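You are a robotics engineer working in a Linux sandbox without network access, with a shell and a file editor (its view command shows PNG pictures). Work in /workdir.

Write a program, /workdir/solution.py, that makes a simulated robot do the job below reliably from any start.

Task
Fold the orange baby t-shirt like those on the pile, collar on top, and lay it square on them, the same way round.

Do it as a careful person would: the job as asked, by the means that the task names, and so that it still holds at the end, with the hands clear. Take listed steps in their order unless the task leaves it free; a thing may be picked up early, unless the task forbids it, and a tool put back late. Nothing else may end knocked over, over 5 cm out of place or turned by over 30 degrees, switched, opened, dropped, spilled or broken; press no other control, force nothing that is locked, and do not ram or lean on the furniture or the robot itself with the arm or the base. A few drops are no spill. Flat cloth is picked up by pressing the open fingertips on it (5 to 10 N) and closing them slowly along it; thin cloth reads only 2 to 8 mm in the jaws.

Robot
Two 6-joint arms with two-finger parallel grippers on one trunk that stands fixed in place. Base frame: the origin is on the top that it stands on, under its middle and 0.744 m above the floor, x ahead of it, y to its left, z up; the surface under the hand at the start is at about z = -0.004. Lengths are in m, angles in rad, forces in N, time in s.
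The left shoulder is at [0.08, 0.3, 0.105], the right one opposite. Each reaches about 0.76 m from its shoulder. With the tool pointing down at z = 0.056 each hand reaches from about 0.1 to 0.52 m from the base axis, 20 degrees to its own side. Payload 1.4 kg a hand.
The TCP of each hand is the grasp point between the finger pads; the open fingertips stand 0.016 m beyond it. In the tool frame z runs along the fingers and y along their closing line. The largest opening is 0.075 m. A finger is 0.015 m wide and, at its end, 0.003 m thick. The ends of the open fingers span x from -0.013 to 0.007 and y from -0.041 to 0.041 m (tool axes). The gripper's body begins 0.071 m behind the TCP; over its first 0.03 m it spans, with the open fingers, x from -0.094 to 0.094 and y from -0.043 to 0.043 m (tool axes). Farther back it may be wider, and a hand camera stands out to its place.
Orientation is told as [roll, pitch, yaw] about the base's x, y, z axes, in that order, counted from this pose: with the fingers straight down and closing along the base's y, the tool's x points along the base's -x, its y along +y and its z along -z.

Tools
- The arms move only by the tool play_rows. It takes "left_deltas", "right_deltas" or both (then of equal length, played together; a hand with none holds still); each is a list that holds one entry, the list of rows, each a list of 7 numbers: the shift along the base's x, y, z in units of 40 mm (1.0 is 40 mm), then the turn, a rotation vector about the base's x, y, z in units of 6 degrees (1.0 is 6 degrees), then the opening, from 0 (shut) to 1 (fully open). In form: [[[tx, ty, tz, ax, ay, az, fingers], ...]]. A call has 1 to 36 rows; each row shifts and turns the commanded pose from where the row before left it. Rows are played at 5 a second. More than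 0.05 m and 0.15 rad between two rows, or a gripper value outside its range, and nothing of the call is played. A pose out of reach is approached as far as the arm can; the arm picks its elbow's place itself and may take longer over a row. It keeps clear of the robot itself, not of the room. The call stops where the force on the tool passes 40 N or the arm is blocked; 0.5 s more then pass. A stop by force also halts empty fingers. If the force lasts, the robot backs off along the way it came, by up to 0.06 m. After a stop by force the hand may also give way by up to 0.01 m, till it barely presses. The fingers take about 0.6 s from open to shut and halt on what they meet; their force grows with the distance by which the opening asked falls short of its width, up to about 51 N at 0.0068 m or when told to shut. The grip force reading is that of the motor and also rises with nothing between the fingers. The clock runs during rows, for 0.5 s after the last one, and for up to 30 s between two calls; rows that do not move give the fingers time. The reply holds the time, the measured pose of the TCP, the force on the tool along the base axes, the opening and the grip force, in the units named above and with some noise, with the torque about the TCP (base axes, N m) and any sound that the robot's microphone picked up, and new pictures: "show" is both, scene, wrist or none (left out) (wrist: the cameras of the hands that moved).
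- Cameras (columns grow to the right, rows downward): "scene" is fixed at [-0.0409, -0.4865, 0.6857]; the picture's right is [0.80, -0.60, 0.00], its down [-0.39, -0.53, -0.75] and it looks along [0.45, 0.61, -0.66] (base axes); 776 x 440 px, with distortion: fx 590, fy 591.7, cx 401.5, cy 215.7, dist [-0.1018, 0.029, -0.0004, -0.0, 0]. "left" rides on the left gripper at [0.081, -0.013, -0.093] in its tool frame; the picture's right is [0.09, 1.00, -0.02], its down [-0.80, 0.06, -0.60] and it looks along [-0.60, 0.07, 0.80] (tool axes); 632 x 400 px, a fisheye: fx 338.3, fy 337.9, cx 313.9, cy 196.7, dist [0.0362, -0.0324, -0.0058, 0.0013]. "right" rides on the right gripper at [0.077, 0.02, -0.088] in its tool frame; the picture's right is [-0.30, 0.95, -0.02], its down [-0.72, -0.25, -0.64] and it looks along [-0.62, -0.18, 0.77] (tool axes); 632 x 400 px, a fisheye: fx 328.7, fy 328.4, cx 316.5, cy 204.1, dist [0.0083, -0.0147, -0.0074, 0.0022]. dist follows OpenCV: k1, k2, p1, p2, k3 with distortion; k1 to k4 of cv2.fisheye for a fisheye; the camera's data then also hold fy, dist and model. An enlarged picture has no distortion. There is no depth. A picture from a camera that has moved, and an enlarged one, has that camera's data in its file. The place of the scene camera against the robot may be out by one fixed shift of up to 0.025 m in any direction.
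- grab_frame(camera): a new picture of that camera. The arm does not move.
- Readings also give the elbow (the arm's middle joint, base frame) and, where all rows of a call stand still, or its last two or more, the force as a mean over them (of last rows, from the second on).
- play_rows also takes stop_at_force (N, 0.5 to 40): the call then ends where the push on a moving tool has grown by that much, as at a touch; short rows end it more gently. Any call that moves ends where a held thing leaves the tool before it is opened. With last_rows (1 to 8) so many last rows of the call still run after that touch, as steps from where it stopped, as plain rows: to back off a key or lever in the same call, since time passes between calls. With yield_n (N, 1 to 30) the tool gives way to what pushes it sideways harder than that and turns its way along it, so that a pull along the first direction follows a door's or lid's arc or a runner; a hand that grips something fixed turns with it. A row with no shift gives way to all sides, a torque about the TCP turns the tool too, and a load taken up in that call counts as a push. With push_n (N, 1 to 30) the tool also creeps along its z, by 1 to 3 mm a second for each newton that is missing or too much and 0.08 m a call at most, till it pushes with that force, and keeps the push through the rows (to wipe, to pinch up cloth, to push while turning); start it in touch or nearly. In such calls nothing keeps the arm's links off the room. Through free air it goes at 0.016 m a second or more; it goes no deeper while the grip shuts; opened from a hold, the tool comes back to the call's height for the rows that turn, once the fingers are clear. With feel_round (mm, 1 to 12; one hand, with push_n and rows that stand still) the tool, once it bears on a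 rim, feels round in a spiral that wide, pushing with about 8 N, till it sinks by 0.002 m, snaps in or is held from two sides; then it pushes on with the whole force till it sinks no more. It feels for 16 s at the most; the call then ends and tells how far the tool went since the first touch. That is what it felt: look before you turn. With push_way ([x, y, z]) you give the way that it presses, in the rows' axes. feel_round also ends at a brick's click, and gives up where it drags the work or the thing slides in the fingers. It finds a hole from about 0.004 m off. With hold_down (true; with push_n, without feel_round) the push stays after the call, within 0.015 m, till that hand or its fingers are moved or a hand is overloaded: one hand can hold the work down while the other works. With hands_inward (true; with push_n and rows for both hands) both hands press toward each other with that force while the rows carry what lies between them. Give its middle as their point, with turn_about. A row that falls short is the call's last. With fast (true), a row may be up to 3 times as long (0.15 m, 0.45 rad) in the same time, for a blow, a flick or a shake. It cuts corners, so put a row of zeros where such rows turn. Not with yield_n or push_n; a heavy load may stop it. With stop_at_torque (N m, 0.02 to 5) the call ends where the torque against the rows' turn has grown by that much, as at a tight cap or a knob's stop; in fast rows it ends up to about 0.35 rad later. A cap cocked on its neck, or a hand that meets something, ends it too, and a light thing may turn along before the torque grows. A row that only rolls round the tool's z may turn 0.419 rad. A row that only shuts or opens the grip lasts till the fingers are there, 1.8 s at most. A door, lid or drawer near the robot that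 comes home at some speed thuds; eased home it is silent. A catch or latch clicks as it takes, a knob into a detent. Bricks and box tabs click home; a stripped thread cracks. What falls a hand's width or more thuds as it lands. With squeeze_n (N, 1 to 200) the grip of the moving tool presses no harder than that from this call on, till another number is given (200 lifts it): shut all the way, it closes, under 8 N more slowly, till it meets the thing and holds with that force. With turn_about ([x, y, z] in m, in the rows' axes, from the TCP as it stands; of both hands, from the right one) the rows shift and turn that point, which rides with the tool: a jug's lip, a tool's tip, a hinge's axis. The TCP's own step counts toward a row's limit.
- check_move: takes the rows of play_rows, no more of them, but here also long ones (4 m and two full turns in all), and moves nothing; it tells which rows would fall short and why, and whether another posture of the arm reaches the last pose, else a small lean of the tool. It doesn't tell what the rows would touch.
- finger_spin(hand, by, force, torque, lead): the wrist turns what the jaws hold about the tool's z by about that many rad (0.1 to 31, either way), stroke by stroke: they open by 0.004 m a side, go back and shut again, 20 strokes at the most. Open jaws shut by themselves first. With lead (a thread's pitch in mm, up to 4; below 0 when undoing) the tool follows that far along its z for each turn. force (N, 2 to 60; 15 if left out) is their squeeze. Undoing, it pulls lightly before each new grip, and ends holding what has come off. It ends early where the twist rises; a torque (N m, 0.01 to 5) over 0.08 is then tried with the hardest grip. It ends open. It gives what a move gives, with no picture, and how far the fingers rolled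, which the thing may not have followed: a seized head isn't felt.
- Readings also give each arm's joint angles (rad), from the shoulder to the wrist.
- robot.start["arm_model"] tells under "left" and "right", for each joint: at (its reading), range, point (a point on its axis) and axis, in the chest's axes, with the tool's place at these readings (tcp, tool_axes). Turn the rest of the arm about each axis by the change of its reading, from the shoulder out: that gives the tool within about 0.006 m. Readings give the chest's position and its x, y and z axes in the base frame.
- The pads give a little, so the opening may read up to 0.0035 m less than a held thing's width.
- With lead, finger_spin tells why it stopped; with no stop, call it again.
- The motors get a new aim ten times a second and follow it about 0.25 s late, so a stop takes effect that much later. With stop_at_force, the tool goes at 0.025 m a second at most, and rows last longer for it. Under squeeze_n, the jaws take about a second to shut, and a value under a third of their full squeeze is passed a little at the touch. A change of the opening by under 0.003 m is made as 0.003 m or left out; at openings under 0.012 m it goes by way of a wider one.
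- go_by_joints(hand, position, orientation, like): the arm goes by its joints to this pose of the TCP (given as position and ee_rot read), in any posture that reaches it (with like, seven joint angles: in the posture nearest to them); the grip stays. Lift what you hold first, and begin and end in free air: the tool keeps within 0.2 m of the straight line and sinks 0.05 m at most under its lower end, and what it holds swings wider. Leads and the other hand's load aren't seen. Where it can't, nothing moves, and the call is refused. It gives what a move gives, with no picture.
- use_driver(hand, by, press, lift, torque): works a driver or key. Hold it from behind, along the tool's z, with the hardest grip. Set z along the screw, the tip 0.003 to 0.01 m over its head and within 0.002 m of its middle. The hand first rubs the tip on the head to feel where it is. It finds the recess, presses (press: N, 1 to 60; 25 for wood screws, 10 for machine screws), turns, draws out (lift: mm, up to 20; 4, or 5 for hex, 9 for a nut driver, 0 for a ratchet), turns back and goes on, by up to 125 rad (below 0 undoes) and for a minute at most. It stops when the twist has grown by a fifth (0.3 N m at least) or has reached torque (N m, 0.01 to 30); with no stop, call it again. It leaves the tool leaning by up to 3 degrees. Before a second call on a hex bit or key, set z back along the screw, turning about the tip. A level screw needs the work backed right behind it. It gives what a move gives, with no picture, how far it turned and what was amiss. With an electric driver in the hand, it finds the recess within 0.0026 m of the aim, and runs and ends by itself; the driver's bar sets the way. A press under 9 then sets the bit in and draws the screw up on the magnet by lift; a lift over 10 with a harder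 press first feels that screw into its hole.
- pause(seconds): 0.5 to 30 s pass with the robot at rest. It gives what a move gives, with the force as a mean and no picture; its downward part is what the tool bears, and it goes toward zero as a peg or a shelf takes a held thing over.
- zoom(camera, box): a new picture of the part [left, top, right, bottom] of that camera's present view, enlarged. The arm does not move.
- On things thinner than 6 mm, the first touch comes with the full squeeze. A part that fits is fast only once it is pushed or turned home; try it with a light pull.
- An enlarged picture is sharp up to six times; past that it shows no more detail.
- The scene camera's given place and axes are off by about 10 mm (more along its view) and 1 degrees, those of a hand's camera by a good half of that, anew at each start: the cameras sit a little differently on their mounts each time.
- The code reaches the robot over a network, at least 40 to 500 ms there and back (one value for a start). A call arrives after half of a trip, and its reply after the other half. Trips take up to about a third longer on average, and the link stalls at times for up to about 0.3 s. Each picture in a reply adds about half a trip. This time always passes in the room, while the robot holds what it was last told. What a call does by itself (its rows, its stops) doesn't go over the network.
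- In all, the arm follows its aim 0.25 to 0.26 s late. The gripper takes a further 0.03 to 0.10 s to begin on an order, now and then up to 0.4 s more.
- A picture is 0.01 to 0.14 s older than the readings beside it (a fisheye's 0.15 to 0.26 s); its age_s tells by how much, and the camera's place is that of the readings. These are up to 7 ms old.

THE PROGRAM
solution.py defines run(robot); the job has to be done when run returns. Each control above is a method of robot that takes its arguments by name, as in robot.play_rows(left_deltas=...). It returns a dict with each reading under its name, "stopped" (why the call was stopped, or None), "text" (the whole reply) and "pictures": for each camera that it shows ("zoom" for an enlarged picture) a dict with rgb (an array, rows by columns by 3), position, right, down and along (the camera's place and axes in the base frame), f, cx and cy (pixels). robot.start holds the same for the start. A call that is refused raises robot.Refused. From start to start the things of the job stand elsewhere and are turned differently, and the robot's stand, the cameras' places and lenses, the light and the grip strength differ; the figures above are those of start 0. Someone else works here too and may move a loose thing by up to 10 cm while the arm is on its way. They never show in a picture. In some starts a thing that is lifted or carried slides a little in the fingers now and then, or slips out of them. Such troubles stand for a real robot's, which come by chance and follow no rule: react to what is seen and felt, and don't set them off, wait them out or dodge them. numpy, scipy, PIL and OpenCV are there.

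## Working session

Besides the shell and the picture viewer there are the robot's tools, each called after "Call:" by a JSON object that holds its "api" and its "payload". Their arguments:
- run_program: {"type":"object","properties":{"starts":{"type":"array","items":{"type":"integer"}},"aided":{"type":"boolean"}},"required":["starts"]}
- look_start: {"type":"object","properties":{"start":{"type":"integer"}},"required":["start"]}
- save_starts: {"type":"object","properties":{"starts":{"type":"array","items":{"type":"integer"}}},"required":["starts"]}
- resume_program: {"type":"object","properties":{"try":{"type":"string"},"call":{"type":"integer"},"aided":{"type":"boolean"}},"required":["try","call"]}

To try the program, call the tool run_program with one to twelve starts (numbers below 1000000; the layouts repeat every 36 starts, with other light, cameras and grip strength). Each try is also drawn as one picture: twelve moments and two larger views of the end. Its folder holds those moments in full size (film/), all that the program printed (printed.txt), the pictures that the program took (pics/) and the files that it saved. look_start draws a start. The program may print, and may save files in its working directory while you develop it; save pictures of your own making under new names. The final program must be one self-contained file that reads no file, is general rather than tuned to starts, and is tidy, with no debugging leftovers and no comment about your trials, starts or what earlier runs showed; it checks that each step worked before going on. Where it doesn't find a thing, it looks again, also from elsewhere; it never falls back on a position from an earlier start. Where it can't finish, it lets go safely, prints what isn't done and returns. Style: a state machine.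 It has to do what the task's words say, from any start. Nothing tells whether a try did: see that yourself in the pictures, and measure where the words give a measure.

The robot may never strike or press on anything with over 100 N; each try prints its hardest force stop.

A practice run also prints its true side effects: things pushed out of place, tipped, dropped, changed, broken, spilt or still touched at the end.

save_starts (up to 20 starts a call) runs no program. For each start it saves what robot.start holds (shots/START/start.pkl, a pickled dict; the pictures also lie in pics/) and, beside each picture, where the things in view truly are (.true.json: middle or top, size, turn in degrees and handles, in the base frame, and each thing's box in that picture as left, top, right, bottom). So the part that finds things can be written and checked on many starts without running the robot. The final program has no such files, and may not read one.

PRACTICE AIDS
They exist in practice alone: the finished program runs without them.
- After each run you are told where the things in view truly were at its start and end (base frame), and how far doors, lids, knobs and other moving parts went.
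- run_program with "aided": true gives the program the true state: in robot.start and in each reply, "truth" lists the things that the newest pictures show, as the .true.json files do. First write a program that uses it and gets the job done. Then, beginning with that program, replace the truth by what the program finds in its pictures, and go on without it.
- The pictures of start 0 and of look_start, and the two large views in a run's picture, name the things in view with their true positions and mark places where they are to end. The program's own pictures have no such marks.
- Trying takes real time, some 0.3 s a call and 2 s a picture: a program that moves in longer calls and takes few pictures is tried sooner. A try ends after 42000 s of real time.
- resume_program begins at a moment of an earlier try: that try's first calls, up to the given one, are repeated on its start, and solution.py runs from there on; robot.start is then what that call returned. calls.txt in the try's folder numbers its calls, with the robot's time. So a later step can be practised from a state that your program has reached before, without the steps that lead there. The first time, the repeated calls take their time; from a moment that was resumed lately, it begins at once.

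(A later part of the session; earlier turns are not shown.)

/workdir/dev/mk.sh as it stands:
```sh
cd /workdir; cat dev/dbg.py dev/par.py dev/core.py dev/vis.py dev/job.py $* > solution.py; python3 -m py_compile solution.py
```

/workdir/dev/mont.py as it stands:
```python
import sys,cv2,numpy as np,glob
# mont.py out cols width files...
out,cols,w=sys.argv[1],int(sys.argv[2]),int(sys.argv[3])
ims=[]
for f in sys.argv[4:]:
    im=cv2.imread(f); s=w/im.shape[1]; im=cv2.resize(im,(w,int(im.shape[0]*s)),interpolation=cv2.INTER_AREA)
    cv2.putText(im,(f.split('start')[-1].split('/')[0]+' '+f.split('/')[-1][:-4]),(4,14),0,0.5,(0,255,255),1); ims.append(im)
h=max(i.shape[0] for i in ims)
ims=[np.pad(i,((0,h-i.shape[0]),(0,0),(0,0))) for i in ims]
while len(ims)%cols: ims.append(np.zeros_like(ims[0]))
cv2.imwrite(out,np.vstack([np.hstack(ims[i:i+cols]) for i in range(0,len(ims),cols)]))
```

```bash
cd /workdir && cat dev/vis.py
```

```text
# ---------------------------------------------------------------- seeing

_HALF = np.array([[0.344, 0.132], [0.134, 0.134], [0.1555, 0.175], [0.079, 0.220],
                  [0.038, 0.150], [-0.004, 0.055], [-0.014, 0.046], [-0.004, 0.0295]])
OUTLINE = np.vstack([_HALF, [[0.0, 0.0]], _HALF[::-1] * [1, -1]])     # the flat shirt, as (s, t)
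STAR_AT = 0.1153                                                       # s of the print on its front
_ANGLES = np.pi + np.arange(10) * np.pi / 5
STAR = np.tile([0.0406, 0.0181], 5)[:, None] * np.c_[np.cos(_ANGLES), np.sin(_ANGLES)]
PILE_OUTLINE = np.array([[0.018, -0.074], [0.06, -0.079], [0.155, -0.071], [0.173, -0.057], [0.173, 0.057],
                         [0.155, 0.071], [0.06, 0.079], [0.018, 0.074], [0.007, 0.042], [0.013, 0.0], [0.007, -0.042]])
PILE_STAR_AT = 0.127


def polygon_distance(points, polygon):
    """Distance of points from an anticlockwise polygon (below 0 inside), and its outward normal there."""
    sides = np.roll(polygon, -1, 0) - polygon
    gaps = points[:, None, :2] - polygon
    gaps = gaps - np.clip((gaps * sides).sum(2) / (sides * sides).sum(1), 0, 1)[..., None] * sides
    nearest = (gaps * gaps).sum(2).argmin(1)
    gaps = gaps[np.arange(len(points)), nearest]
    normals = (sides[:, ::-1] * [1, -1] / np.hypot(*sides.T)[:, None])[nearest]
    return np.copysign(np.hypot(*gaps.T), (gaps * normals).sum(1)), normals


class Picture:
    """A hand camera's picture, with its colours sorted and the camera's place and axes."""

    def __init__(self, data, pose=None):
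        self.place, self.axes = pose or camera_pose(data)
        self.matrix = np.array([[data["f"], 0, data["cx"]], [0, data.get("fy", data["f"]), data["cy"]], [0, 0, 1.0]])
        self.fisheye = data.get("model") == "fisheye"
        self.dist = np.array(data.get("dist", np.zeros(5)), float)
        self.rgb = data["rgb"]  #DEV
        image = cv2.GaussianBlur(data["rgb"].astype(np.float32), (0, 0), 0.8) + 3
        light = image.mean(2)
        white = np.median(image[light > np.percentile(light, 93)], axis=0)
        for _ in range(2):
            tint = np.log(image / white)
            neutral = (np.ptp(tint, axis=2) < 0.2) & (tint.mean(2) > -0.5)
            white = np.median(image[neutral], axis=0) if neutral.any() else white
        red, green, blue = np.moveaxis(np.log(image / white), 2, 0)
        self.light = (image / white).mean(2)
        self.warmth = red - blue
        orange = (self.warmth > 0.5) & (red - green > 0.22) & (green - blue > 0.08) & (self.light > 0.12)
        self.orange = cv2.morphologyEx(orange.astype(np.uint8), cv2.MORPH_OPEN, np.ones((3, 3)))
        self.blue = ((self.warmth < -0.22) & (blue > green) & (self.light > 0.25)).astype(np.uint8)
        self.pale = ((abs(self.warmth) < 0.25) & (self.light > 0.55)).astype(np.uint8)

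    def rays(self, pixels):
        """Unit rays in the camera's axes."""
        undistort = cv2.fisheye.undistortPoints if self.fisheye else cv2.undistortPoints
        flat = undistort(np.asarray(pixels, float).reshape(-1, 1, 2), self.matrix, self.dist).reshape(-1, 2)
        rays = np.c_[flat, np.ones(len(flat))]
        return rays / np.linalg.norm(rays, axis=1)[:, None]

    def ground(self, pixels, height):
        """Where pixels lie on a level plane."""
        rays = self.rays(pixels) @ self.axes.T
        return self.place + rays * ((height - self.place[2]) / np.minimum(rays[:, 2], -0.05))[:, None]

    def pixels(self, points):
        local = ((np.asarray(points, float) - self.place) @ self.axes).reshape(-1, 1, 3)
        local[..., 2] = np.maximum(local[..., 2], 0.25 * np.hypot(local[..., 0], local[..., 1]) + 1e-6)
        project = cv2.fisheye.projectPoints if self.fisheye else cv2.projectPoints
        return project(local, np.zeros(3), np.zeros(3), self.matrix, self.dist)[0].reshape(*np.shape(points)[:-1], 2)

    def starred(self, mask, height):
        """The patch of a mask that bears the star: its rim's and the star's pixels, and the star's frame."""
        contours, tree = cv2.findContours(mask, cv2.RETR_CCOMP, cv2.CHAIN_APPROX_NONE)
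        best = (0.006, None)
        for contour, links in zip(contours, tree[0] if contours else []):
            if links[3] < 0 or len(contour) < 40:
                continue
            points = self.ground(contour[:, 0], height)
            m = cv2.moments((points[:, :2] * 1000).astype(np.float32))
            size = np.sqrt(m["m00"] / cv2.contourArea((STAR * 1000).astype(np.float32)))
            if not 0.6 < size < 1.5:
                continue
            middle = np.array([m["m10"], m["m01"], 0]) / m["m00"] / 1000 + height * UP
            spokes = (points - middle)[:, :2] @ [1, 1j]
            star = Frame(middle, np.degrees(np.angle(-np.sum(spokes ** 5 / abs(spokes) ** 3))) / 5)
            misfit = np.std(polygon_distance(star.local(points) / size, STAR)[0])
            if misfit < best[0]:
                best = (misfit, (contours[links[3]][:, 0], contour[:, 0], star))
        return best[1]

    def clear(self, pixels):
        """Those of the pixels that lie neither at the picture's rim nor at the dark fingers."""
        hidden = cv2.dilate((self.light < 0.3).astype(np.uint8), np.ones((7, 7)))
        hidden[:4] = hidden[-4:] = hidden[:, :4] = hidden[:, -4:] = 1
        return pixels[hidden[pixels[:, 1], pixels[:, 0]] == 0]

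    def beside_table(self, pixels):
        """Those of the pixels that border on the bare table."""
        near = cv2.dilate(self.pale, np.ones((7, 7)))
        near[:4] = near[-4:] = near[:, :4] = near[:, -4:] = 0
        return pixels[near[pixels[:, 1], pixels[:, 0]] > 0]


def sight_flat_shirt(picture, height):
    """The camera's place and axes in the flat shirt's frame, with their weights, or None."""
    found = picture.starred(picture.orange, height)
    if found is None:
        return None
    rim, star_rim, star = found
    rim = picture.beside_table(rim)[::4]
    if len(rim) < 60:
        return None
    frames = [Frame(star.origin - STAR_AT * unit(yaw), yaw) for yaw in star.yaw + 72 * np.arange(-2, 3)]
    points = picture.ground(rim, height)
    frame = min(frames, key=lambda f: np.minimum(abs(polygon_distance(f.local(points), OUTLINE)[0]), 0.04).mean())
    place, axes = frame.local(picture.place), turn(-np.radians(frame.yaw) * UP) @ picture.axes
    rays = picture.rays(np.vstack([rim, star_rim[::3]]))
    for scale in np.geomspace(0.03, 0.002, 22):
        d = rays @ axes.T
        d[:, 2] = np.minimum(d[:, 2], -0.1)
        arm = -d * (place[2] / d[:, 2:])
        gap, normal = (np.concatenate(part) for part in zip(
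            polygon_distance((place + arm)[:len(rim)], OUTLINE),
            polygon_distance((place + arm)[len(rim):], STAR + [STAR_AT, 0])))
        normal = np.c_[normal, -(normal * d[:, :2]).sum(1) / d[:, 2]]
        slope = np.c_[np.cross(arm, normal), normal]
        weight = 1 / (1 + (gap / scale) ** 2) / (scale ** 2 + 1e-4 * (slope[:, :3] ** 2).sum(1))
        info = slope.T @ (slope * weight[:, None])
        step = np.linalg.solve(info + np.diag([200.0] * 3 + [5e3] * 3), -slope.T @ (weight * gap))
        place, axes = place + step[3:], turn(step[:3]) @ axes
    return dict(place=place, axes=axes, info=info, fit=np.mean(abs(gap[:len(rim)]) < 0.004),
                points=(place + arm)[:len(rim)], star=(place + arm)[len(rim):])


def calibrate(arms, sights, table):
    """Fits the arms' errors and the shirt's frame and size to sights of it. None if they disagree."""
    spread = np.r_[ARM_ERRORS, ARM_ERRORS, 1.0, 1.0, 0.008, 3.0, 0.025]
    first = sights[0]
    place, axes = arms[first["hand"]].camera(first["motors"])
    yaw = heading((axes @ first["axes"].T)[:, 0])
    prior = np.r_[np.zeros(36), Frame(place, yaw)(*-first["place"])[:2], table, np.radians(yaw), 1.0]
    x = prior.copy()
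    for _ in range(5):
        for i, hand in enumerate(HANDS):
            arms[hand].set_errors(x[18 * i:18 * i + 18])
        origin, spin, size = x[36:39], turn(x[39] * UP), x[40]
        info, pull, misfit = np.diag(spread ** -2.0), (prior - x) / spread ** 2, []
        for sight in sights:
            arm, at = arms[sight["hand"]], 18 * HANDS.index(sight["hand"])
            place, axes = arm.camera(sight["motors"])
            _, rot, points, hinges = arm.chain(arm.true_angles(sight["motors"]))
            seen = spin @ sight["place"]
            gap = np.r_[turn_vector(spin @ sight["axes"] @ axes.T), origin + size * seen - place]
            slope = np.zeros((6, len(x)))
            for column, about, through in ((at, hinges, points), (at + 6, rot.T, place),
                                           (at + 12, np.eye(3), arm.base), (39, -UP[None], origin)):
                slope[:, column:column + len(about)] = np.c_[about, np.cross(about, place - through)].T
            slope[3:, at + 9:at + 12], slope[3:, at + 15:at + 18] = rot, np.eye(3)
            slope[3:, 36:39], slope[3:, 40] = -np.eye(3), -seen
            both, play = np.kron(np.eye(2), spin), 0.0025 * slope[:, at:at + 6]
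            weight = np.linalg.inv(0.25 * both @ np.linalg.inv(sight["info"] + np.eye(6)) @ both.T + play @ play.T)
            info, pull = info + slope.T @ weight @ slope, pull + slope.T @ weight @ gap
            misfit.append(gap @ weight @ gap)
        x = x + np.linalg.solve(info, pull)
    log('calib', np.round(misfit), 'size', round(size, 3), *[np.degrees(x[a:a + 6]).round(1) for a in (0, 18)])  #DEV
    if max(misfit) > 60:
        return None
    return Frame(origin, heading(spin[:, 0])), size


def locate_pile(pictures, table):
    """The frame of the top of the pile, from pictures taken from different sides; None if it isn't seen."""
    finds = [(p, p.starred(p.blue, table + 0.055)) for p in pictures if p]
    finds = [(p, *found) for p, found in finds if found]
    if len(finds) < 2:
        return None
    rays = [(star.origin - p.place) / np.linalg.norm(star.origin - p.place) for p, _, _, star in finds]
    across = [np.eye(3) - np.outer(ray, ray) for ray in rays]
    star = np.linalg.solve(sum(across), sum(m @ find[0].place for m, find in zip(across, finds)))
    if max(np.linalg.norm(m @ (star - find[0].place)) for m, find in zip(across, finds)) > 0.005:
        return None
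    points = np.vstack([p.ground(p.clear(rim)[::3], star[2] - 0.006) for p, rim, _, _ in finds])
    middle = np.r_[cv2.minAreaRect(points[:, :2].astype(np.float32))[0], 0]
    frame = Frame(star - PILE_STAR_AT * unit(heading(star - middle)), heading(star - middle))
    for scale in np.geomspace(0.015, 0.004, 12):
        local = frame.local(points)
        gap, normal = polygon_distance(local, PILE_OUTLINE)
        slope = np.c_[normal, local[:, 0] * normal[:, 1] - local[:, 1] * normal[:, 0]]
        weight = 1 / np.hypot(1, gap / scale)
        step = np.linalg.lstsq(slope * weight[:, None], gap * weight, rcond=None)[0]
        frame = Frame(frame(*step[:2]), frame.yaw + np.degrees(step[2]))
    log('pile fit', np.mean(abs(gap) < 0.008).round(2), 'star', (frame.local(star) * 1e3).round(), 'h', round(star[2] - table, 4))  #DEV
    return frame if np.mean(abs(gap) < 0.008) > 0.7 and 0.03 < star[2] - table < 0.09 else None


class Patch:
    """The orange cloth as seen from above in a frame: its extent and its edges."""
    CELL = 0.002

    def __init__(self, picture, frame):
        self.frame = frame
        self.s, self.t = np.arange(-0.12, 0.46, self.CELL), np.arange(-0.26, 0.26, self.CELL)
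        pixels = picture.pixels(frame(self.s[:, None, None], self.t[None, :, None])).astype(np.float32)
        mask = cv2.remap(picture.orange, pixels, None, cv2.INTER_NEAREST)
        contours = cv2.findContours(mask, cv2.RETR_EXTERNAL, cv2.CHAIN_APPROX_NONE)[0]
        if not contours:
            raise Trouble("the shirt is not where it was laid")
        self.mask = cv2.drawContours(np.zeros_like(mask), [max(contours, key=cv2.contourArea)], 0, 1, -1) > 0
        self.area = self.mask.sum() * self.CELL ** 2
        broad = self.s[self.mask.sum(1) * self.CELL > 0.07]
        self.ends = (broad[0], broad[-1]) if len(broad) else (0.0, 0.0)

    def sides(self, first, last):
        """s, and t of the right and the left edge, between two values of s."""
        rows = (self.s >= first) & (self.s <= last) & self.mask.any(1)
        return self.s[rows], self.t[self.mask[rows].argmax(1)], self.t[::-1][self.mask[rows, ::-1].argmax(1)]

    def own_frame(self):
        """The frame on the cloth's middle line, with its origin at the neck."""
        s, right, left = self.sides(self.ends[0] + 0.03, self.ends[1] - 0.03)
        if len(s) < 20:
            raise Trouble("the shirt is bunched up")
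        slope, offset = np.polyfit(s, (right + left) / 2, 1)
        return Frame(self.frame(self.ends[0], offset + slope * self.ends[0]), self.frame.yaw + np.degrees(np.arctan(slope)))
```

```bash
cd /workdir && cat dev/lg.sh dev/show.sh dev/tv.py dev/probe.py dev/pr.sh && head -c 600 dev/layouts.py && bash dev/mk.sh && ls runs/022_start29 | head -80
```

```text
for d in $(ls -d /workdir/runs/$1_start${2:-*} | sort -t t -k3 -n); do echo "== ${d##*start}"; grep -v '^   \.\|^  File\|^    \|^$' $d/log.txt | grep -v "${SKIP:-zzzz}" | cut -c1-${W:-190}; done
# show.sh "top-view pkl glob" "raw png glob" [cols] [px]
cd /workdir; C=${3:-4}; P=${4:-380}; python3 dev/tv.py $C $P ${WHAT:-blue} ${DZ:-0.008} ${HALF:-.15} $1; python3 dev/mont.py dev/m2.png $C $P $2;  python3 -c "
import cv2,numpy as np; cv2.imwrite('dev/m.png',np.vstack([cv2.imread('dev/m.png'),cv2.imread('dev/m2.png')]))"
import sys,pickle,os
exec(open('/workdir/dev/core.py').read()+open('/workdir/dev/vis.py').read())
# tv.py cols px what dz half files... : top views in the frame of the true pile (what=blue) or round the shirt (orange); dz over its top
def top(f,what,dz,half,px):
    d=pickle.load(open(f,'rb')); c=Picture(d['pic'],d.get('pose')); T=[t for t in (d.get('truth') or []) if what in t['name']]
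    if not T: T=[t for t in d['all'] if what in t['name']]
    o=T[0]; F=Frame(np.array(o['centre'])+(.01+dz)*UP,o['yaw']-90) if what=='blue' else Frame(o['centre'][:2]+[d['table']+dz],d.get('yaw',0))
    g=np.linspace(half,-half,px); S,Tt=np.meshgrid(g,g,indexing='ij'); uv=c.pixels(F(S[...,None],Tt[...,None])).astype(np.float32)
    im=cv2.remap(c.rgb,uv[...,0],uv[...,1],cv2.INTER_LINEAR)[:,:,::-1].copy(); P=lambda s,t:(int((half-t)/2/half*px),int((half-s)/2/half*px))
    L=.089 if what=='blue' else .178; cv2.rectangle(im,P(L,.0815),P(-L,-.0815),(0,255,0),1)
    cv2.putText(im,f.split('/')[-2].split('start')[-1]+' '+f.split('/')[-1][:-4],(4,14),0,0.5,(0,0,255),1); return im
if __name__=='__main__':
    cols=int(sys.argv[1]); ims=[top(f,sys.argv[3],float(sys.argv[4]),float(sys.argv[5]),int(sys.argv[2])) for f in sys.argv[6:]]
    while len(ims)%cols: ims.append(ims[0]*0)
    cv2.imwrite('/workdir/dev/m.png',np.vstack([np.hstack(ims[i:i+cols]) for i in range(0,len(ims),cols)]))
def main(robot):
    j=Job(robot); b=j.rig; lay=Frame([0.16,0.075,b.table],-22); j.strip=lay
    for what in (0,1):
        b.travel(Hold(0.08, LEANS[0]).across(lay, HALF_FOLD, 0.08) if what else {"left": [([0.25, 0.18, 0.14], tool(-10, 10))], "right": [([0.46, -0.18, 0.12], tool(0, 15))]})
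        for k in range(36):
            D.truth=LAYOUTS[k]; j.shirt=true_shirt(); j.pile=true_pile(); log('@',k,round(j.pile.yaw))
            try: j.plan_stack() if what else j.plan_sides(lay)
            except Trouble: log('FAIL')
W=400 bash /workdir/dev/lg.sh $1 | grep -v '^right hand' | sed -E 's/^   chk (.).*\(row ([0-9]+): the arm would meet the (.).*/\1\2\3/; s/^   chk (.).*\(row ([0-9]+): (.{12}).*/\1\2[\3]/; s/draw 0.0 turn 0 //; s/cost //; s/skew 0 //; s/\(55, -10, 0\) //;s/ 0.047//' | tr '\n' ' ' | sed 's/@/|/g'
LAYOUTS={0: [{'name': 'orange baby t-shirt', 'centre': [0.314, -0.034, -0.002], 'corners': [[0.235, -0.247, -0.001], [0.501, -0.161, -0.002], [0.489, 0.108, 0.0], [0.217, 0.171, -0.001]], 'top_z': 0.005, 'own_corners': [[0.501, -0.161, -0.002], [0.489, 0.108, 0.0], [0.217, 0.171, -0.001], [0.235, -0.247, -0.001]], 'lies_open': 1.0, 'neck': [0.153, -0.041, -0.002], 'box': [-64, -168, 201, 197]}, {'name': 'folded blue baby t-shirt', 'centre': [0.328, 0.35, 0.046], 'size': [0.163, 0.178, 0.02], 'yaw': 108.0, 'tilt': 0, 'foot_top_z': [0.036, 0.056], 'box': [254, -153, 613, 178]}], 1: [{'name': 'or00_v_right.pkl
00_v_right.png
01_v_right.pkl
01_v_right.png
02_v_right.pkl
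02_v_right.png
03_v_right.pkl
03_v_right.png
04_v_left.pkl
04_v_left.png
05_v_left.pkl
05_v_left.png
06_v_left.pkl
06_v_left.png
07_v_left.pkl
07_v_left.png
08_pile_left.pkl
08_pile_left.png
09_pile_left.pkl
09_pile_left.png
10_pile_left.pkl
10_pile_left.png
11_strip_right.pkl
11_strip_right.png
12_over_right.pkl
12_over_right.png
12_over_scene.pkl
12_over_scene.png
13_laid_scene.pkl
13_laid_scene.png
14_one_right.pkl
14_one_right.png
15_dragged_right.pkl
15_dragged_right.png
16_end_left.pkl
16_end_left.png
17_end_left.pkl
17_end_left.png
calls.txt
film
film.png
log.txt
pics
printed.txt
solution.py
```

View /workdir/start0/pics/000_scene.png

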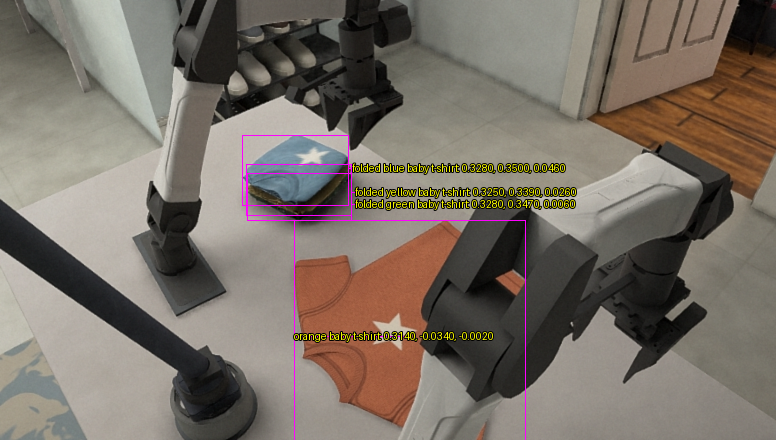

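Call:
{"api": "run_program", "payload": {"starts": [0,1,3,4,7,10,13,14,15,17,21,23], "aided": true}}

```text
start 0: the program ran to its end; ended at 125 s after 63 calls; force stops 0; side effects: none; picture: runs/024_start0/film.png
truly, at the start (base frame, m): orange baby t-shirt middle [0.314, -0.034, -0.002], its own corners (two of the hem, then the upper outer ends) [[0.501, -0.161, -0.002], [0.489, 0.108, 0.0], [0.217, 0.171, -0.001], [0.235, -0.247, -0.001]], the middle of its top edge [0.153, -0.041, -0.002], 100% lying open; folded blue baby t-shirt middle [0.328, 0.35, 0.046], turned 108.0 degrees; folded yellow baby t-shirt middle [0.325, 0.339, 0.026], turned 109.0 degrees; folded green baby t-shirt middle [0.328, 0.347, 0.006], turned 107.0 degrees
truly, at the end (base frame, m): orange baby t-shirt middle [0.334, 0.363, 0.073], its own corners (two of the hem, then the upper outer ends) [[0.281, 0.305, 0.066], [0.27, 0.392, 0.061], [0.272, 0.359, 0.063], [0.286, 0.377, 0.079]], the middle of its top edge [0.246, 0.336, 0.058], 29% lying open; folded blue baby t-shirt middle [0.328, 0.35, 0.046], turned 108.0 degrees; folded yellow baby t-shirt middle [0.325, 0.339, 0.026], turned 109.0 degrees; folded green baby t-shirt middle [0.328, 0.347, 0.006], turned 107.0 degrees

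start 1: the program ran to its end; ended at 107 s after 59 calls; force stops 0; side effects: none; picture: runs/024_start1/film.png
truly, at the start (base frame, m): orange baby t-shirt middle [0.322, 0.052, -0.004], its own corners (two of the hem, then the upper outer ends) [[0.476, -0.114, -0.004], [0.526, 0.15, -0.002], [0.275, 0.274, -0.004], [0.197, -0.137, -0.003]], the middle of its top edge [0.164, 0.082, -0.005], 100% lying open; folded blue baby t-shirt middle [0.359, 0.402, 0.044], turned 67.0 degrees; folded yellow baby t-shirt middle [0.355, 0.406, 0.024], turned 68.0 degrees; folded green baby t-shirt middle [0.362, 0.408, 0.004], turned 66.0 degrees
truly, at the end (base frame, m): orange baby t-shirt middle [0.367, 0.391, 0.072], its own corners (two of the hem, then the upper outer ends) [[0.299, 0.377, 0.063], [0.343, 0.454, 0.058], [0.325, 0.419, 0.055], [0.362, 0.42, 0.078]], the middle of its top edge [0.279, 0.426, 0.056], 29% lying open; folded blue baby t-shirt middle [0.359, 0.402, 0.044], turned 67.0 degrees; folded yellow baby t-shirt middle [0.355, 0.406, 0.024], turned 68.0 degrees; folded green baby t-shirt middle [0.362, 0.408, 0.004], turned 66.0 degrees

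start 3: the program ran to its end; ended at 111 s after 64 calls; force stops 0; side effects: none; picture: runs/024_start3/film.png
truly, at the start (base frame, m): orange baby t-shirt middle [0.278, 0.133, -0.006], its own corners (two of the hem, then the upper outer ends) [[0.486, 0.045, -0.006], [0.423, 0.306, -0.004], [0.143, 0.315, -0.005], [0.242, -0.091, -0.005]], the middle of its top edge [0.121, 0.095, -0.007], 100% lying open; folded blue baby t-shirt middle [0.287, 0.48, 0.042], turned 79.0 degrees; folded yellow baby t-shirt middle [0.283, 0.485, 0.022], turned 81.0 degrees; folded green baby t-shirt middle [0.29, 0.49, 0.001], turned 78.0 degrees
truly, at the end (base frame, m): orange baby t-shirt middle [0.303, 0.483, 0.068], its own corners (two of the hem, then the upper outer ends) [[0.222, 0.421, 0.059], [0.277, 0.545, 0.057], [0.248, 0.503, 0.053], [0.294, 0.528, 0.08]], the middle of its top edge [0.21, 0.489, 0.053], 29% lying open; folded blue baby t-shirt middle [0.287, 0.48, 0.042], turned 79.0 degrees; folded yellow baby t-shirt middle [0.283, 0.485, 0.022], turned 81.0 degrees; folded green baby t-shirt middle [0.29, 0.49, 0.001], turned 78.0 degrees

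start 4: the program ran to its end; ended at 115 s after 61 calls; force stops 0; side effects: none; picture: runs/024_start4/film.png
truly, at the start (base frame, m): orange baby t-shirt middle [0.348, -0.004, -0.006], its own corners (two of the hem, then the upper outer ends) [[0.526, -0.144, -0.006], [0.534, 0.125, -0.004], [0.266, 0.207, -0.005], [0.254, -0.211, -0.005]], the middle of its top edge [0.187, 0.001, -0.006], 100% lying open; folded blue baby t-shirt middle [0.397, 0.419, 0.042], turned 105.0 degrees; folded yellow baby t-shirt middle [0.394, 0.409, 0.022], turned 106.0 degrees; folded green baby t-shirt middle [0.398, 0.416, 0.002], turned 104.0 degrees
truly, at the end (base frame, m): orange baby t-shirt middle [0.404, 0.412, 0.067], its own corners (two of the hem, then the upper outer ends) [[0.36, 0.392, 0.057], [0.362, 0.461, 0.062], [0.368, 0.376, 0.068], [0.342, 0.416, 0.053]], the middle of its top edge [0.306, 0.398, 0.05], 30% lying open; folded blue baby t-shirt middle [0.397, 0.419, 0.042], turned 105.0 degrees; folded yellow baby t-shirt middle [0.394, 0.409, 0.022], turned 106.0 degrees; folded green baby t-shirt middle [0.398, 0.416, 0.002], turned 104.0 degrees

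start 7: the program ran to its end; ended at 123 s after 68 calls; force stops 0; side effects: none; picture: runs/024_start7/film.png
truly, at the start (base frame, m): orange baby t-shirt middle [0.278, -0.045, 0.002], its own corners (two of the hem, then the upper outer ends) [[0.464, -0.174, 0.001], [0.456, 0.095, 0.004], [0.184, 0.161, 0.002], [0.197, -0.257, 0.003]], the middle of its top edge [0.117, -0.051, 0.001], 100% lying open; folded blue baby t-shirt middle [0.312, 0.329, 0.049], turned 128.0 degrees; folded yellow baby t-shirt middle [0.313, 0.325, 0.029], turned 129.0 degrees
truly, at the end (base frame, m): orange baby t-shirt middle [0.328, 0.34, 0.073], its own corners (two of the hem, then the upper outer ends) [[0.31, 0.248, 0.064], [0.244, 0.364, 0.065], [0.295, 0.318, 0.065], [0.272, 0.332, 0.072]], the middle of its top edge [0.254, 0.28, 0.061], 31% lying open; folded blue baby t-shirt middle [0.312, 0.329, 0.049], turned 128.0 degrees; folded yellow baby t-shirt middle [0.313, 0.325, 0.029], turned 129.0 degrees; folded green baby t-shirt middle [0.314, 0.333, 0.009], turned 126.0 degrees

start 10: the program ran to its end; ended at 111 s after 60 calls; force stops 0; side effects: none; picture: runs/024_start10/film.png
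truly, at the start (base frame, m): orange baby t-shirt middle [0.322, 0.086, -0.008], its own corners (two of the hem, then the upper outer ends) [[0.503, -0.05, -0.008], [0.505, 0.219, -0.006], [0.236, 0.295, -0.007], [0.233, -0.123, -0.007]], the middle of its top edge [0.161, 0.087, -0.008], 100% lying open; folded blue baby t-shirt middle [0.473, 0.412, 0.04], turned 48.0 degrees; folded yellow baby t-shirt middle [0.469, 0.411, 0.02], turned 50.0 degrees; folded green baby t-shirt middle [0.477, 0.41, 0.0], turned 47.0 degrees
truly, at the end (base frame, m): orange baby t-shirt middle [0.483, 0.402, 0.065], its own corners (two of the hem, then the upper outer ends) [[0.413, 0.419, 0.061], [0.48, 0.476, 0.054], [0.438, 0.436, 0.054], [0.474, 0.449, 0.069]], the middle of its top edge [0.409, 0.46, 0.052], 30% lying open; folded blue baby t-shirt middle [0.472, 0.412, 0.04], turned 48.0 degrees; folded yellow baby t-shirt middle [0.468, 0.41, 0.02], turned 49.0 degrees; folded green baby t-shirt middle [0.477, 0.409, 0.0], turned 47.0 degrees

start 13: the program ran to its end; ended at 52 s after 30 calls; force stops 0; side effects: baby tee is still touched; picture: runs/024_start13/film.png
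truly, at the start (base frame, m): orange baby t-shirt middle [0.252, 0.06, -0.006], its own corners (two of the hem, then the upper outer ends) [[0.438, -0.069, -0.007], [0.43, 0.2, -0.004], [0.158, 0.266, -0.006], [0.171, -0.152, -0.006]], the middle of its top edge [0.092, 0.055, -0.007], 100% lying open; folded blue baby t-shirt middle [0.355, 0.361, 0.041], turned 111.0 degrees; folded yellow baby t-shirt middle [0.353, 0.354, 0.021], turned 112.0 degrees; folded green baby t-shirt middle [0.356, 0.36, 0.001], turned 109.0 degrees
truly, at the end (base frame, m): orange baby t-shirt middle [0.252, 0.06, -0.006], its own corners (two of the hem, then the upper outer ends) [[0.438, -0.069, -0.006], [0.43, 0.2, -0.004], [0.158, 0.266, -0.006], [0.171, -0.152, -0.006]], the middle of its top edge [0.092, 0.055, -0.007], 100% lying open; folded yellow baby t-shirt middle [0.353, 0.354, 0.021], turned 112.0 degrees; folded green baby t-shirt middle [0.356, 0.36, 0.001], turned 109.0 degrees; folded blue baby t-shirt middle [0.355, 0.361, 0.041], turned 111.0 degrees

start 14: the program ran to its end; ended at 117 s after 64 calls; force stops 0; side effects: none; picture: runs/024_start14/film.png
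truly, at the start (base frame, m): orange baby t-shirt middle [0.248, 0.08, -0.006], its own corners (two of the hem, then the upper outer ends) [[0.4, -0.088, -0.006], [0.453, 0.176, -0.004], [0.204, 0.302, -0.005], [0.121, -0.108, -0.005]], the middle of its top edge [0.09, 0.112, -0.006], 100% lying open; folded blue baby t-shirt middle [0.266, 0.434, 0.042], turned 81.0 degrees; folded yellow baby t-shirt middle [0.262, 0.432, 0.022], turned 82.0 degrees; folded green baby t-shirt middle [0.269, 0.439, 0.002], turned 80.0 degrees
truly, at the end (base frame, m): orange baby t-shirt middle [0.272, 0.437, 0.067], its own corners (two of the hem, then the upper outer ends) [[0.205, 0.433, 0.057], [0.273, 0.523, 0.046], [0.212, 0.458, 0.061], [0.227, 0.457, 0.053]], the middle of its top edge [0.182, 0.47, 0.053], 31% lying open; folded blue baby t-shirt middle [0.266, 0.434, 0.042], turned 81.0 degrees; folded yellow baby t-shirt middle [0.262, 0.432, 0.022], turned 82.0 degrees; folded green baby t-shirt middle [0.269, 0.439, 0.002], turned 80.0 degrees

start 15: the program ran to its end; ended at 50 s after 36 calls; force stops 0; side effects: none; picture: runs/024_start15/film.png
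truly, at the start (base frame, m): orange baby t-shirt middle [0.321, 0.013, -0.001], its own corners (two of the hem, then the upper outer ends) [[0.544, -0.024, -0.001], [0.422, 0.216, 0.001], [0.148, 0.16, 0.0], [0.337, -0.213, 0.0]], the middle of its top edge [0.177, -0.059, -0.001], 100% lying open; folded blue baby t-shirt middle [0.257, 0.374, 0.047], turned 61.0 degrees; folded yellow baby t-shirt middle [0.253, 0.373, 0.027], turned 62.0 degrees; folded green baby t-shirt middle [0.261, 0.374, 0.007], turned 59.0 degrees
truly, at the end (base frame, m): orange baby t-shirt middle [0.321, 0.013, -0.001], its own corners (two of the hem, then the upper outer ends) [[0.544, -0.024, -0.001], [0.422, 0.216, 0.001], [0.148, 0.16, 0.0], [0.337, -0.213, 0.0]], the middle of its top edge [0.177, -0.059, -0.001], 100% lying open; folded blue baby t-shirt middle [0.257, 0.374, 0.047], turned 61.0 degrees; folded yellow baby t-shirt middle [0.253, 0.373, 0.027], turned 62.0 degrees; folded green baby t-shirt middle [0.261, 0.374, 0.007], turned 59.0 degrees

start 17: the program ran to its end; ended at 108 s after 59 calls; force stops 0; side effects: none; picture: runs/024_start17/film.png
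truly, at the start (base frame, m): orange baby t-shirt middle [0.353, 0.083, -0.006], its own corners (two of the hem, then the upper outer ends) [[0.53, -0.058, -0.006], [0.539, 0.211, -0.004], [0.272, 0.295, -0.005], [0.258, -0.123, -0.005]], the middle of its top edge [0.192, 0.088, -0.007], 100% lying open; folded blue baby t-shirt middle [0.381, 0.434, 0.042], turned 83.0 degrees; folded yellow baby t-shirt middle [0.377, 0.432, 0.022], turned 84.0 degrees; folded green baby t-shirt middle [0.383, 0.439, 0.002], turned 82.0 degrees
truly, at the end (base frame, m): orange baby t-shirt middle [0.387, 0.432, 0.068], its own corners (two of the hem, then the upper outer ends) [[0.333, 0.42, 0.053], [0.363, 0.521, 0.06], [0.365, 0.453, 0.057], [0.344, 0.46, 0.068]], the middle of its top edge [0.291, 0.442, 0.052], 30% lying open; folded blue baby t-shirt middle [0.381, 0.434, 0.042], turned 83.0 degrees; folded yellow baby t-shirt middle [0.377, 0.432, 0.022], turned 84.0 degrees; folded green baby t-shirt middle [0.383, 0.439, 0.002], turned 82.0 degrees

start 21: the program ran to its end; ended at 104 s after 71 calls; force stops 0; side effects: baby tee is still touched; picture: runs/024_start21/film.png
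truly, at the start (base frame, m): orange baby t-shirt middle [0.286, 0.005, -0.002], its own corners (two of the hem, then the upper outer ends) [[0.41, -0.185, -0.002], [0.503, 0.068, 0.0], [0.276, 0.231, -0.001], [0.132, -0.161, -0.001]], the middle of its top edge [0.135, 0.06, -0.002], 100% lying open; folded blue baby t-shirt middle [0.246, 0.398, 0.046], turned 108.0 degrees; folded yellow baby t-shirt middle [0.244, 0.388, 0.026], turned 110.0 degrees; folded green baby t-shirt middle [0.247, 0.396, 0.006], turned 107.0 degrees
truly, at the end (base frame, m): orange baby t-shirt middle [0.224, 0.18, 0.196], its own corners (two of the hem, then the upper outer ends) [[0.251, 0.157, 0.109], [0.233, 0.23, 0.116], [0.247, 0.172, 0.143], [0.204, 0.214, 0.162]], the middle of its top edge [0.213, 0.165, 0.11], 13% lying open; folded blue baby t-shirt middle [0.246, 0.398, 0.046], turned 108.0 degrees; folded yellow baby t-shirt middle [0.244, 0.388, 0.026], turned 110.0 degrees; folded green baby t-shirt middle [0.247, 0.396, 0.006], turned 107.0 degrees

start 23: the program ran to its end; ended at 112 s after 61 calls; force stops 0; side effects: none; picture: runs/024_start23/film.png
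truly, at the start (base frame, m): orange baby t-shirt middle [0.258, 0.063, 0.002], its own corners (two of the hem, then the upper outer ends) [[0.417, -0.098, 0.002], [0.458, 0.168, 0.004], [0.203, 0.282, 0.003], [0.139, -0.131, 0.003]], the middle of its top edge [0.099, 0.087, 0.001], 100% lying open; folded blue baby t-shirt middle [0.303, 0.398, 0.05], turned 86.0 degrees; folded yellow baby t-shirt middle [0.296, 0.392, 0.03], turned 87.0 degrees; folded green baby t-shirt middle [0.303, 0.399, 0.01], turned 85.0 degrees
truly, at the end (base frame, m): orange baby t-shirt middle [0.314, 0.389, 0.076], its own corners (two of the hem, then the upper outer ends) [[0.273, 0.39, 0.067], [0.29, 0.49, 0.07], [0.25, 0.387, 0.065], [0.285, 0.403, 0.066]], the middle of its top edge [0.223, 0.391, 0.062], 30% lying open; folded blue baby t-shirt middle [0.303, 0.398, 0.05], turned 86.0 degrees; folded yellow baby t-shirt middle [0.296, 0.392, 0.03], turned 87.0 degrees; folded green baby t-shirt middle [0.303, 0.399, 0.01], turned 85.0 degrees
```

```bash
cd /workdir && SKIP='chk\|calib\|^hang\|pile fit' bash dev/lg.sh 024; python3 dev/tv.py 6 300 blue 0.012 .14 $(for s in 0 1 3 4 7 10 14 17 23; do ls runs/024_start$s/*_end_left.pkl; done)
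```

```text
== 0
shirt ([8.0, -1.0, -0.0], 0.5)
pile ([6.0, -1.0, -6.0], 1.1)
right han
right ha
side -1 cost 29
shut left w=0.0029 off=[-1.  6.  4.] right w=0.0035 off=[-2. -2.  1.]
strip [-0.01   0.328] [158. 136. 156. 152. 150. 146. 142. 136.] ([-10.0, -1.0, 0.0], -0.9) [[338, -34, 1], [317, -2, 1], [70, -41, 1], [74, 44, 9], [-5, -14, 2]]
draw 0.0 turn 0 skew 0 (55, -10, 0) 0.047
shut left w=0.0064 off=[-2.  4. -1.] right w=0.0064 off=[ 0. -4.  4.]
end [[30, -28, 10], [47, 58, 5], [39, 26, 7], [57, 39, 23], [7, 12, 2]] top 0.041 mid [99. 11. 17.] blue ([0.0, 0.0, 0.0], 0.0)
== 1
shirt ([4.0, 1.0, 1.0], -0.6)
pile ([2.0, -1.0, -5.0], 0.6)
side -1 cost 1
shut left w=0.0034 off=[2. 2. 1.] right w=0.0031 off=[-3. -1. -9.]
strip [-0.006  0.332] [152. 152. 152. 152. 152. 150. 146. 144.] ([-6.0, -4.0, 0.0], -0.1) [[339, -35, 0], [324, 5, 0], [87, -38, 0], [73, 43, 11], [-3, -13, 0]]
draw 0.0 turn 0 skew 0 (55, -10, 0) 0.047
shut left w=0.0067 off=[-2.  2.  0.] right w=0.007 off=[-3. -3. -1.]
end [[44, -46, 9], [54, 42, 4], [51, 2, 1], [85, 18, 24], [6, -9, 2]] top 0.043 mid [101.  -7.  18.] blue ([0.0, 0.0, 0.0], 0.0)
== 3
shirt ([-4.0, 5.0, 6.0], 0.2)
pile ([-14.0, 1.0, 1.0], 1.7)
right hand w
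right ha
side -1 cost 57
shut left w=0.0028 off=[ 1. 10. -2.] right w=0.0032 off=[-9. -7. -7.]
strip [-0.008  0.326] [154. 114. 150. 150. 148. 146. 146. 140.] ([-8.0, -10.0, 0.0], 1.4) [[345, -59, -5], [332, 2, -5], [83, -32, -5], [90, 48, 7], [7, -12, -5]]
draw 0.0 turn 0 skew 0 (70, 5, 15) 0.047
shut left w=0.0071 off=[-1.  4. -8.] right w=0.0067 off=[-3. -4. -2.]
end [[36, -70, 7], [67, 62, 5], [46, 15, 1], [87, 48, 28], [12, -6, 1]] top 0.043 mid [104.   6.  16.] blue ([0.0, 0.0, 0.0], 0.0)
== 4
shirt ([6.0, -2.0, 1.0], -1.1)
pile ([9.0, -10.0, -7.0], -0.1)
right hand wo
right hand wo
side 1 cost 8
shut left w=0.004 off=[ 1. -0. -3.] right w=0.0034 off=[-2. -0.  3.]
strip [0.    0.334] [170. 164. 158. 154. 146. 138. 134. 134.] ([0.0, 1.0, 0.0], 2.9) [[313, 7, 1], [328, 23, 0], [55, -35, 8], [50, 20, 0], [-8, 9, 1]]
draw 0.008 turn 0 skew 0 (55, -10, 0) 0.047
shut left w=0.0074 off=[-3.  4. -3.] right w=0.0071 off=[-2. -1.  7.]
end [[46, -17, 5], [66, 50, 10], [50, -34, 16], [35, 11, 1], [-4, 3, -2]] top 0.04 mid [94. -9. 15.] blue ([0.0, 0.0, 0.0], 0.0)
== 7
shirt ([-0.0, -0.0, -1.0], 0.3)
pile ([-4.0, 6.0, -9.0], 0.6)
right han
side -1 cost 27
shut left w=0.0034 off=[-1.  8.  5.] right w=0.0044 off=[ 0.  1. -1.]
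strip [-0.01  0.33] [154. 110. 154. 152. 152. 150. 150. 144.] ([-10.0, -2.0, 0.0], 0.3) [[349, -33, 2], [338, 14, 2], [88, -42, 1], [85, 53, 6], [5, -9, 2]]
draw 0.0 turn 0 skew 10 (85, 15, 30) 0.047
shut left w=0.0065 off=[-1.  4. -2.] right w=0.0061 off=[ 0. -5.  3.]
end [[38, -63, 5], [57, 69, 6], [69, 2, 6], [59, 27, 13], [13, -3, 2]] top 0.044 mid [108.  -1.  14.] blue ([0.0, 0.0, 0.0], 0.0)
== 10
shirt ([1.0, 2.0, 2.0], -0.5)
pile ([-1.0, -2.0, -6.0], 1.7)
side -1 cost 10
shut left w=0.0032 off=[-3.  3.  1.] right w=0.0035 off=[-5. -2. -1.]
strip [-0.006  0.33 ] [142. 152. 150. 150. 148. 144. 142. 140.] ([-6.0, -11.0, 0.0], 1.3) [[342, -44, 0], [325, -4, 0], [76, -44, -1], [78, 55, 11], [0, -5, 0]]
draw 0.0 turn 0 skew 10 (55, -10, 0) 0.047
shut left w=0.0052 off=[-1.  3. -3.] right w=0.0052 off=[-0.  0.  5.]
end [[40, -34, 11], [52, 53, 4], [48, -5, 4], [66, 29, 19], [10, -6, 2]] top 0.048 mid [104.  -0.  15.] blue ([-1.0, -1.0, 0.0], 0.0)
== 13
shirt ([3.0, -1.0, -1.0], -0.7)
pile ([-2.0, -2.0, -8.0], -0.9)
side -1 cost 0
   !! call None [('left ', "row 1 (row 1: the arm would meet the robot's body; short by 0.004 m and 0.017 rad)")]
?? Traceback (most recent call last):
<run_path>.Trouble: a move was cut short
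== 14
shirt ([-9.0, -2.0, -0.0], 0.7)
pile ([-17.0, -3.0, -3.0], 2.9)
side 1 cost 8
shut left w=0.0038 off=[ 2. -1. -0.] right w=0.0029 off=[-5. -2.  9.]
strip [0.012 0.336] [156. 148. 144. 142. 138. 134. 136.] ([12.0, -2.0, 0.0], 4.8) [[335, 2, 2], [342, 34, 2], [74, -34, 6], [73, 42, 1], [10, 14, 2]]
right h
right h
draw 0.0 turn 0 skew 0 (85, 15, 30) 0.047
shut left w=0.007 off=[-1.  3. -2.] right w=0.0064 off=[-2.  0. 11.]
end [[29, -11, 5], [82, 89, -6], [32, 15, 9], [47, 17, 1], [0, 22, 1]] top 0.047 mid [94.  4. 15.] blue ([0.0, 0.0, 0.0], 0.0)
== 15
shirt ([6.0, -3.0, 1.0], -1.1)
pile ([6.0, 3.0, -7.0], -0.4)
r
right hand
right hand wo
righ
right hand wo
righ
?? Traceback (most recent call last):
<run_path>.Trouble: the hands can't get at the shirt's side
== 17
no sight right -25 None
shirt ([-1.0, -0.0, 2.0], 0.3)
pile ([-5.0, -1.0, 3.0], 1.2)
side -1 cost 6
shut left w=0.0034 off=[ 1.  1. -2.] right w=0.0032 off=[-7. -3. -5.]
strip [0.    0.336] [154. 154. 160. 162. 156. 150. 148. 146.] ([0.0, -14.0, 0.0], 3.0) [[329, -26, -1], [340, 31, -1], [100, -30, -1], [68, 34, 3], [1, 1, -1]]
draw 0.0 turn 0 skew 0 (55, -10, 0) 0.047
shut left w=0.0067 off=[-1.  3. -2.] right w=0.0077 off=[-3. -4.  0.]
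end [[43, -20, 1], [61, 84, 8], [71, 17, 5], [49, 21, 16], [-1, -3, 0]] top 0.045 mid [95. -1. 16.] blue ([0.0, 0.0, 0.0], 0.0)
== 21
shirt ([4.0, -0.0, -2.0], 0.3)
pile ([-4.0, -2.0, -11.0], 1.6)
side -1 cost 0
shut left w=0.0034 off=[2. 2. 5.] right w=0.0036 off=[ 1. -1.  3.]
strip [-0.006  0.332] [150. 120. 150. 150. 148. 146. 140. 136.] ([-6.0, -6.0, 0.0], 0.7) [[338, -23, 3], [325, -1, 3], [79, -36, 3], [68, 57, 7], [-3, -7, 4]]
right h
right hand
right hand 
right hand 
draw 0.0 turn 0 skew 20 (55, -10, 0) 0.056
shut left w=0.0057 off=[-8.  4.  0.] right w=0.0065 off=[-0. -0.  8.]
   !! call None [('left ', "row 23 (row 23: the arm can't take that pose from this posture; short by 0.02 m and 0.087 rad)")]
?? Traceback (most recent call last):
<run_path>.Trouble: a move was cut short
== 23
shirt ([3.0, 2.0, -3.0], 1.2)
pile ([-1.0, 4.0, -5.0], 2.1)
side 1 cost 10
shut left w=0.0035 off=[ 0. -2.  6.] right w=0.0029 off=[-3. -6. -1.]
strip [0.014 0.354] [160. 156. 148. 148. 146. 140. 136. 136.] ([14.0, 7.0, 0.0], 3.1) [[325, -10, 4], [333, 10, 4], [60, -53, 8], [70, 35, 4], [-2, -4, 4]]
draw 0.0 turn 0 skew 0 (55, -10, 0) 0.047
shut left w=0.0061 off=[-2.  4.  3.] right w=0.0074 off=[-0. -4.  2.]
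end [[60, -10, 7], [70, 91, 10], [37, -15, 5], [71, 4, 6], [10, -13, 2]] top 0.043 mid [101.  -8.  16.] blue ([0.0, 0.0, 0.0], 0.0)
```

View /workdir/dev/m.png

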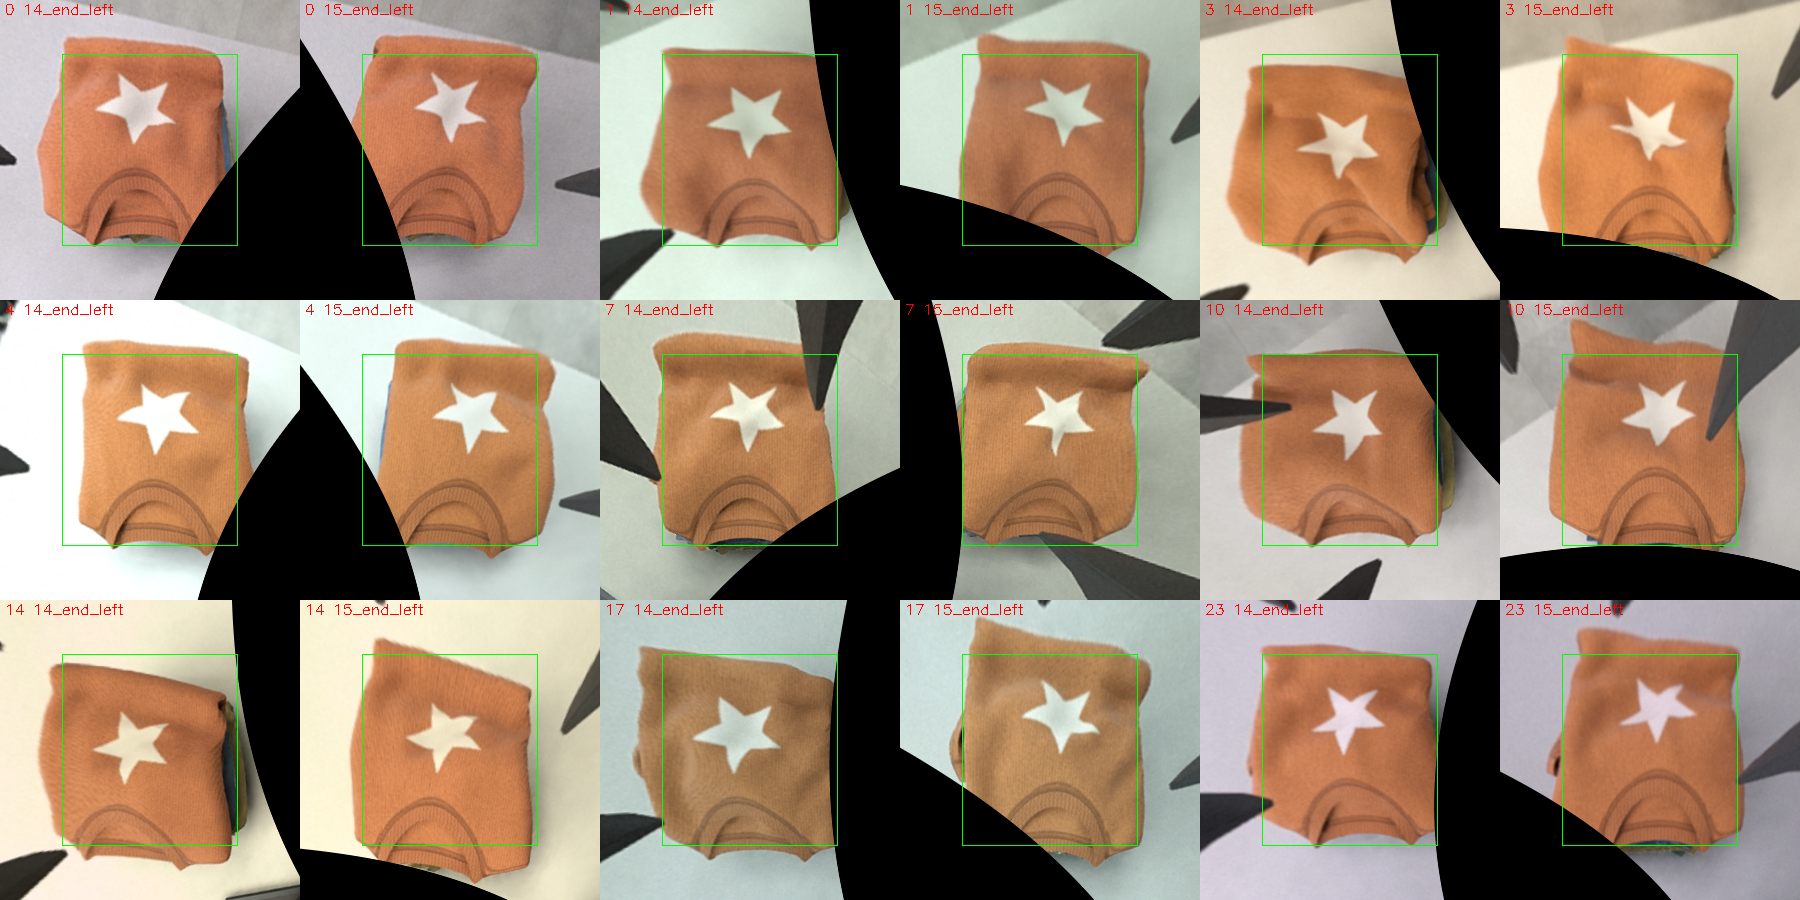

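```bash
cd /workdir; ls runs/024_start1/film; python3 dev/mont.py dev/m.png 3 600 runs/024_start1/14_end_left.png runs/024_start1/15_end_left.png runs/024_start17/15_end_left.png runs/024_start1/12_over_right.png runs/024_start1/12_over_scene.png runs/024_start1/13_laid_scene.png
```

```text
00_0s.png
01_12s.png
02_19s.png
03_34s.png
04_47s.png
05_52s.png
06_68s.png
07_75s.png
08_89s.png
09_94s.png
10_100s.png
11_107s.png
```

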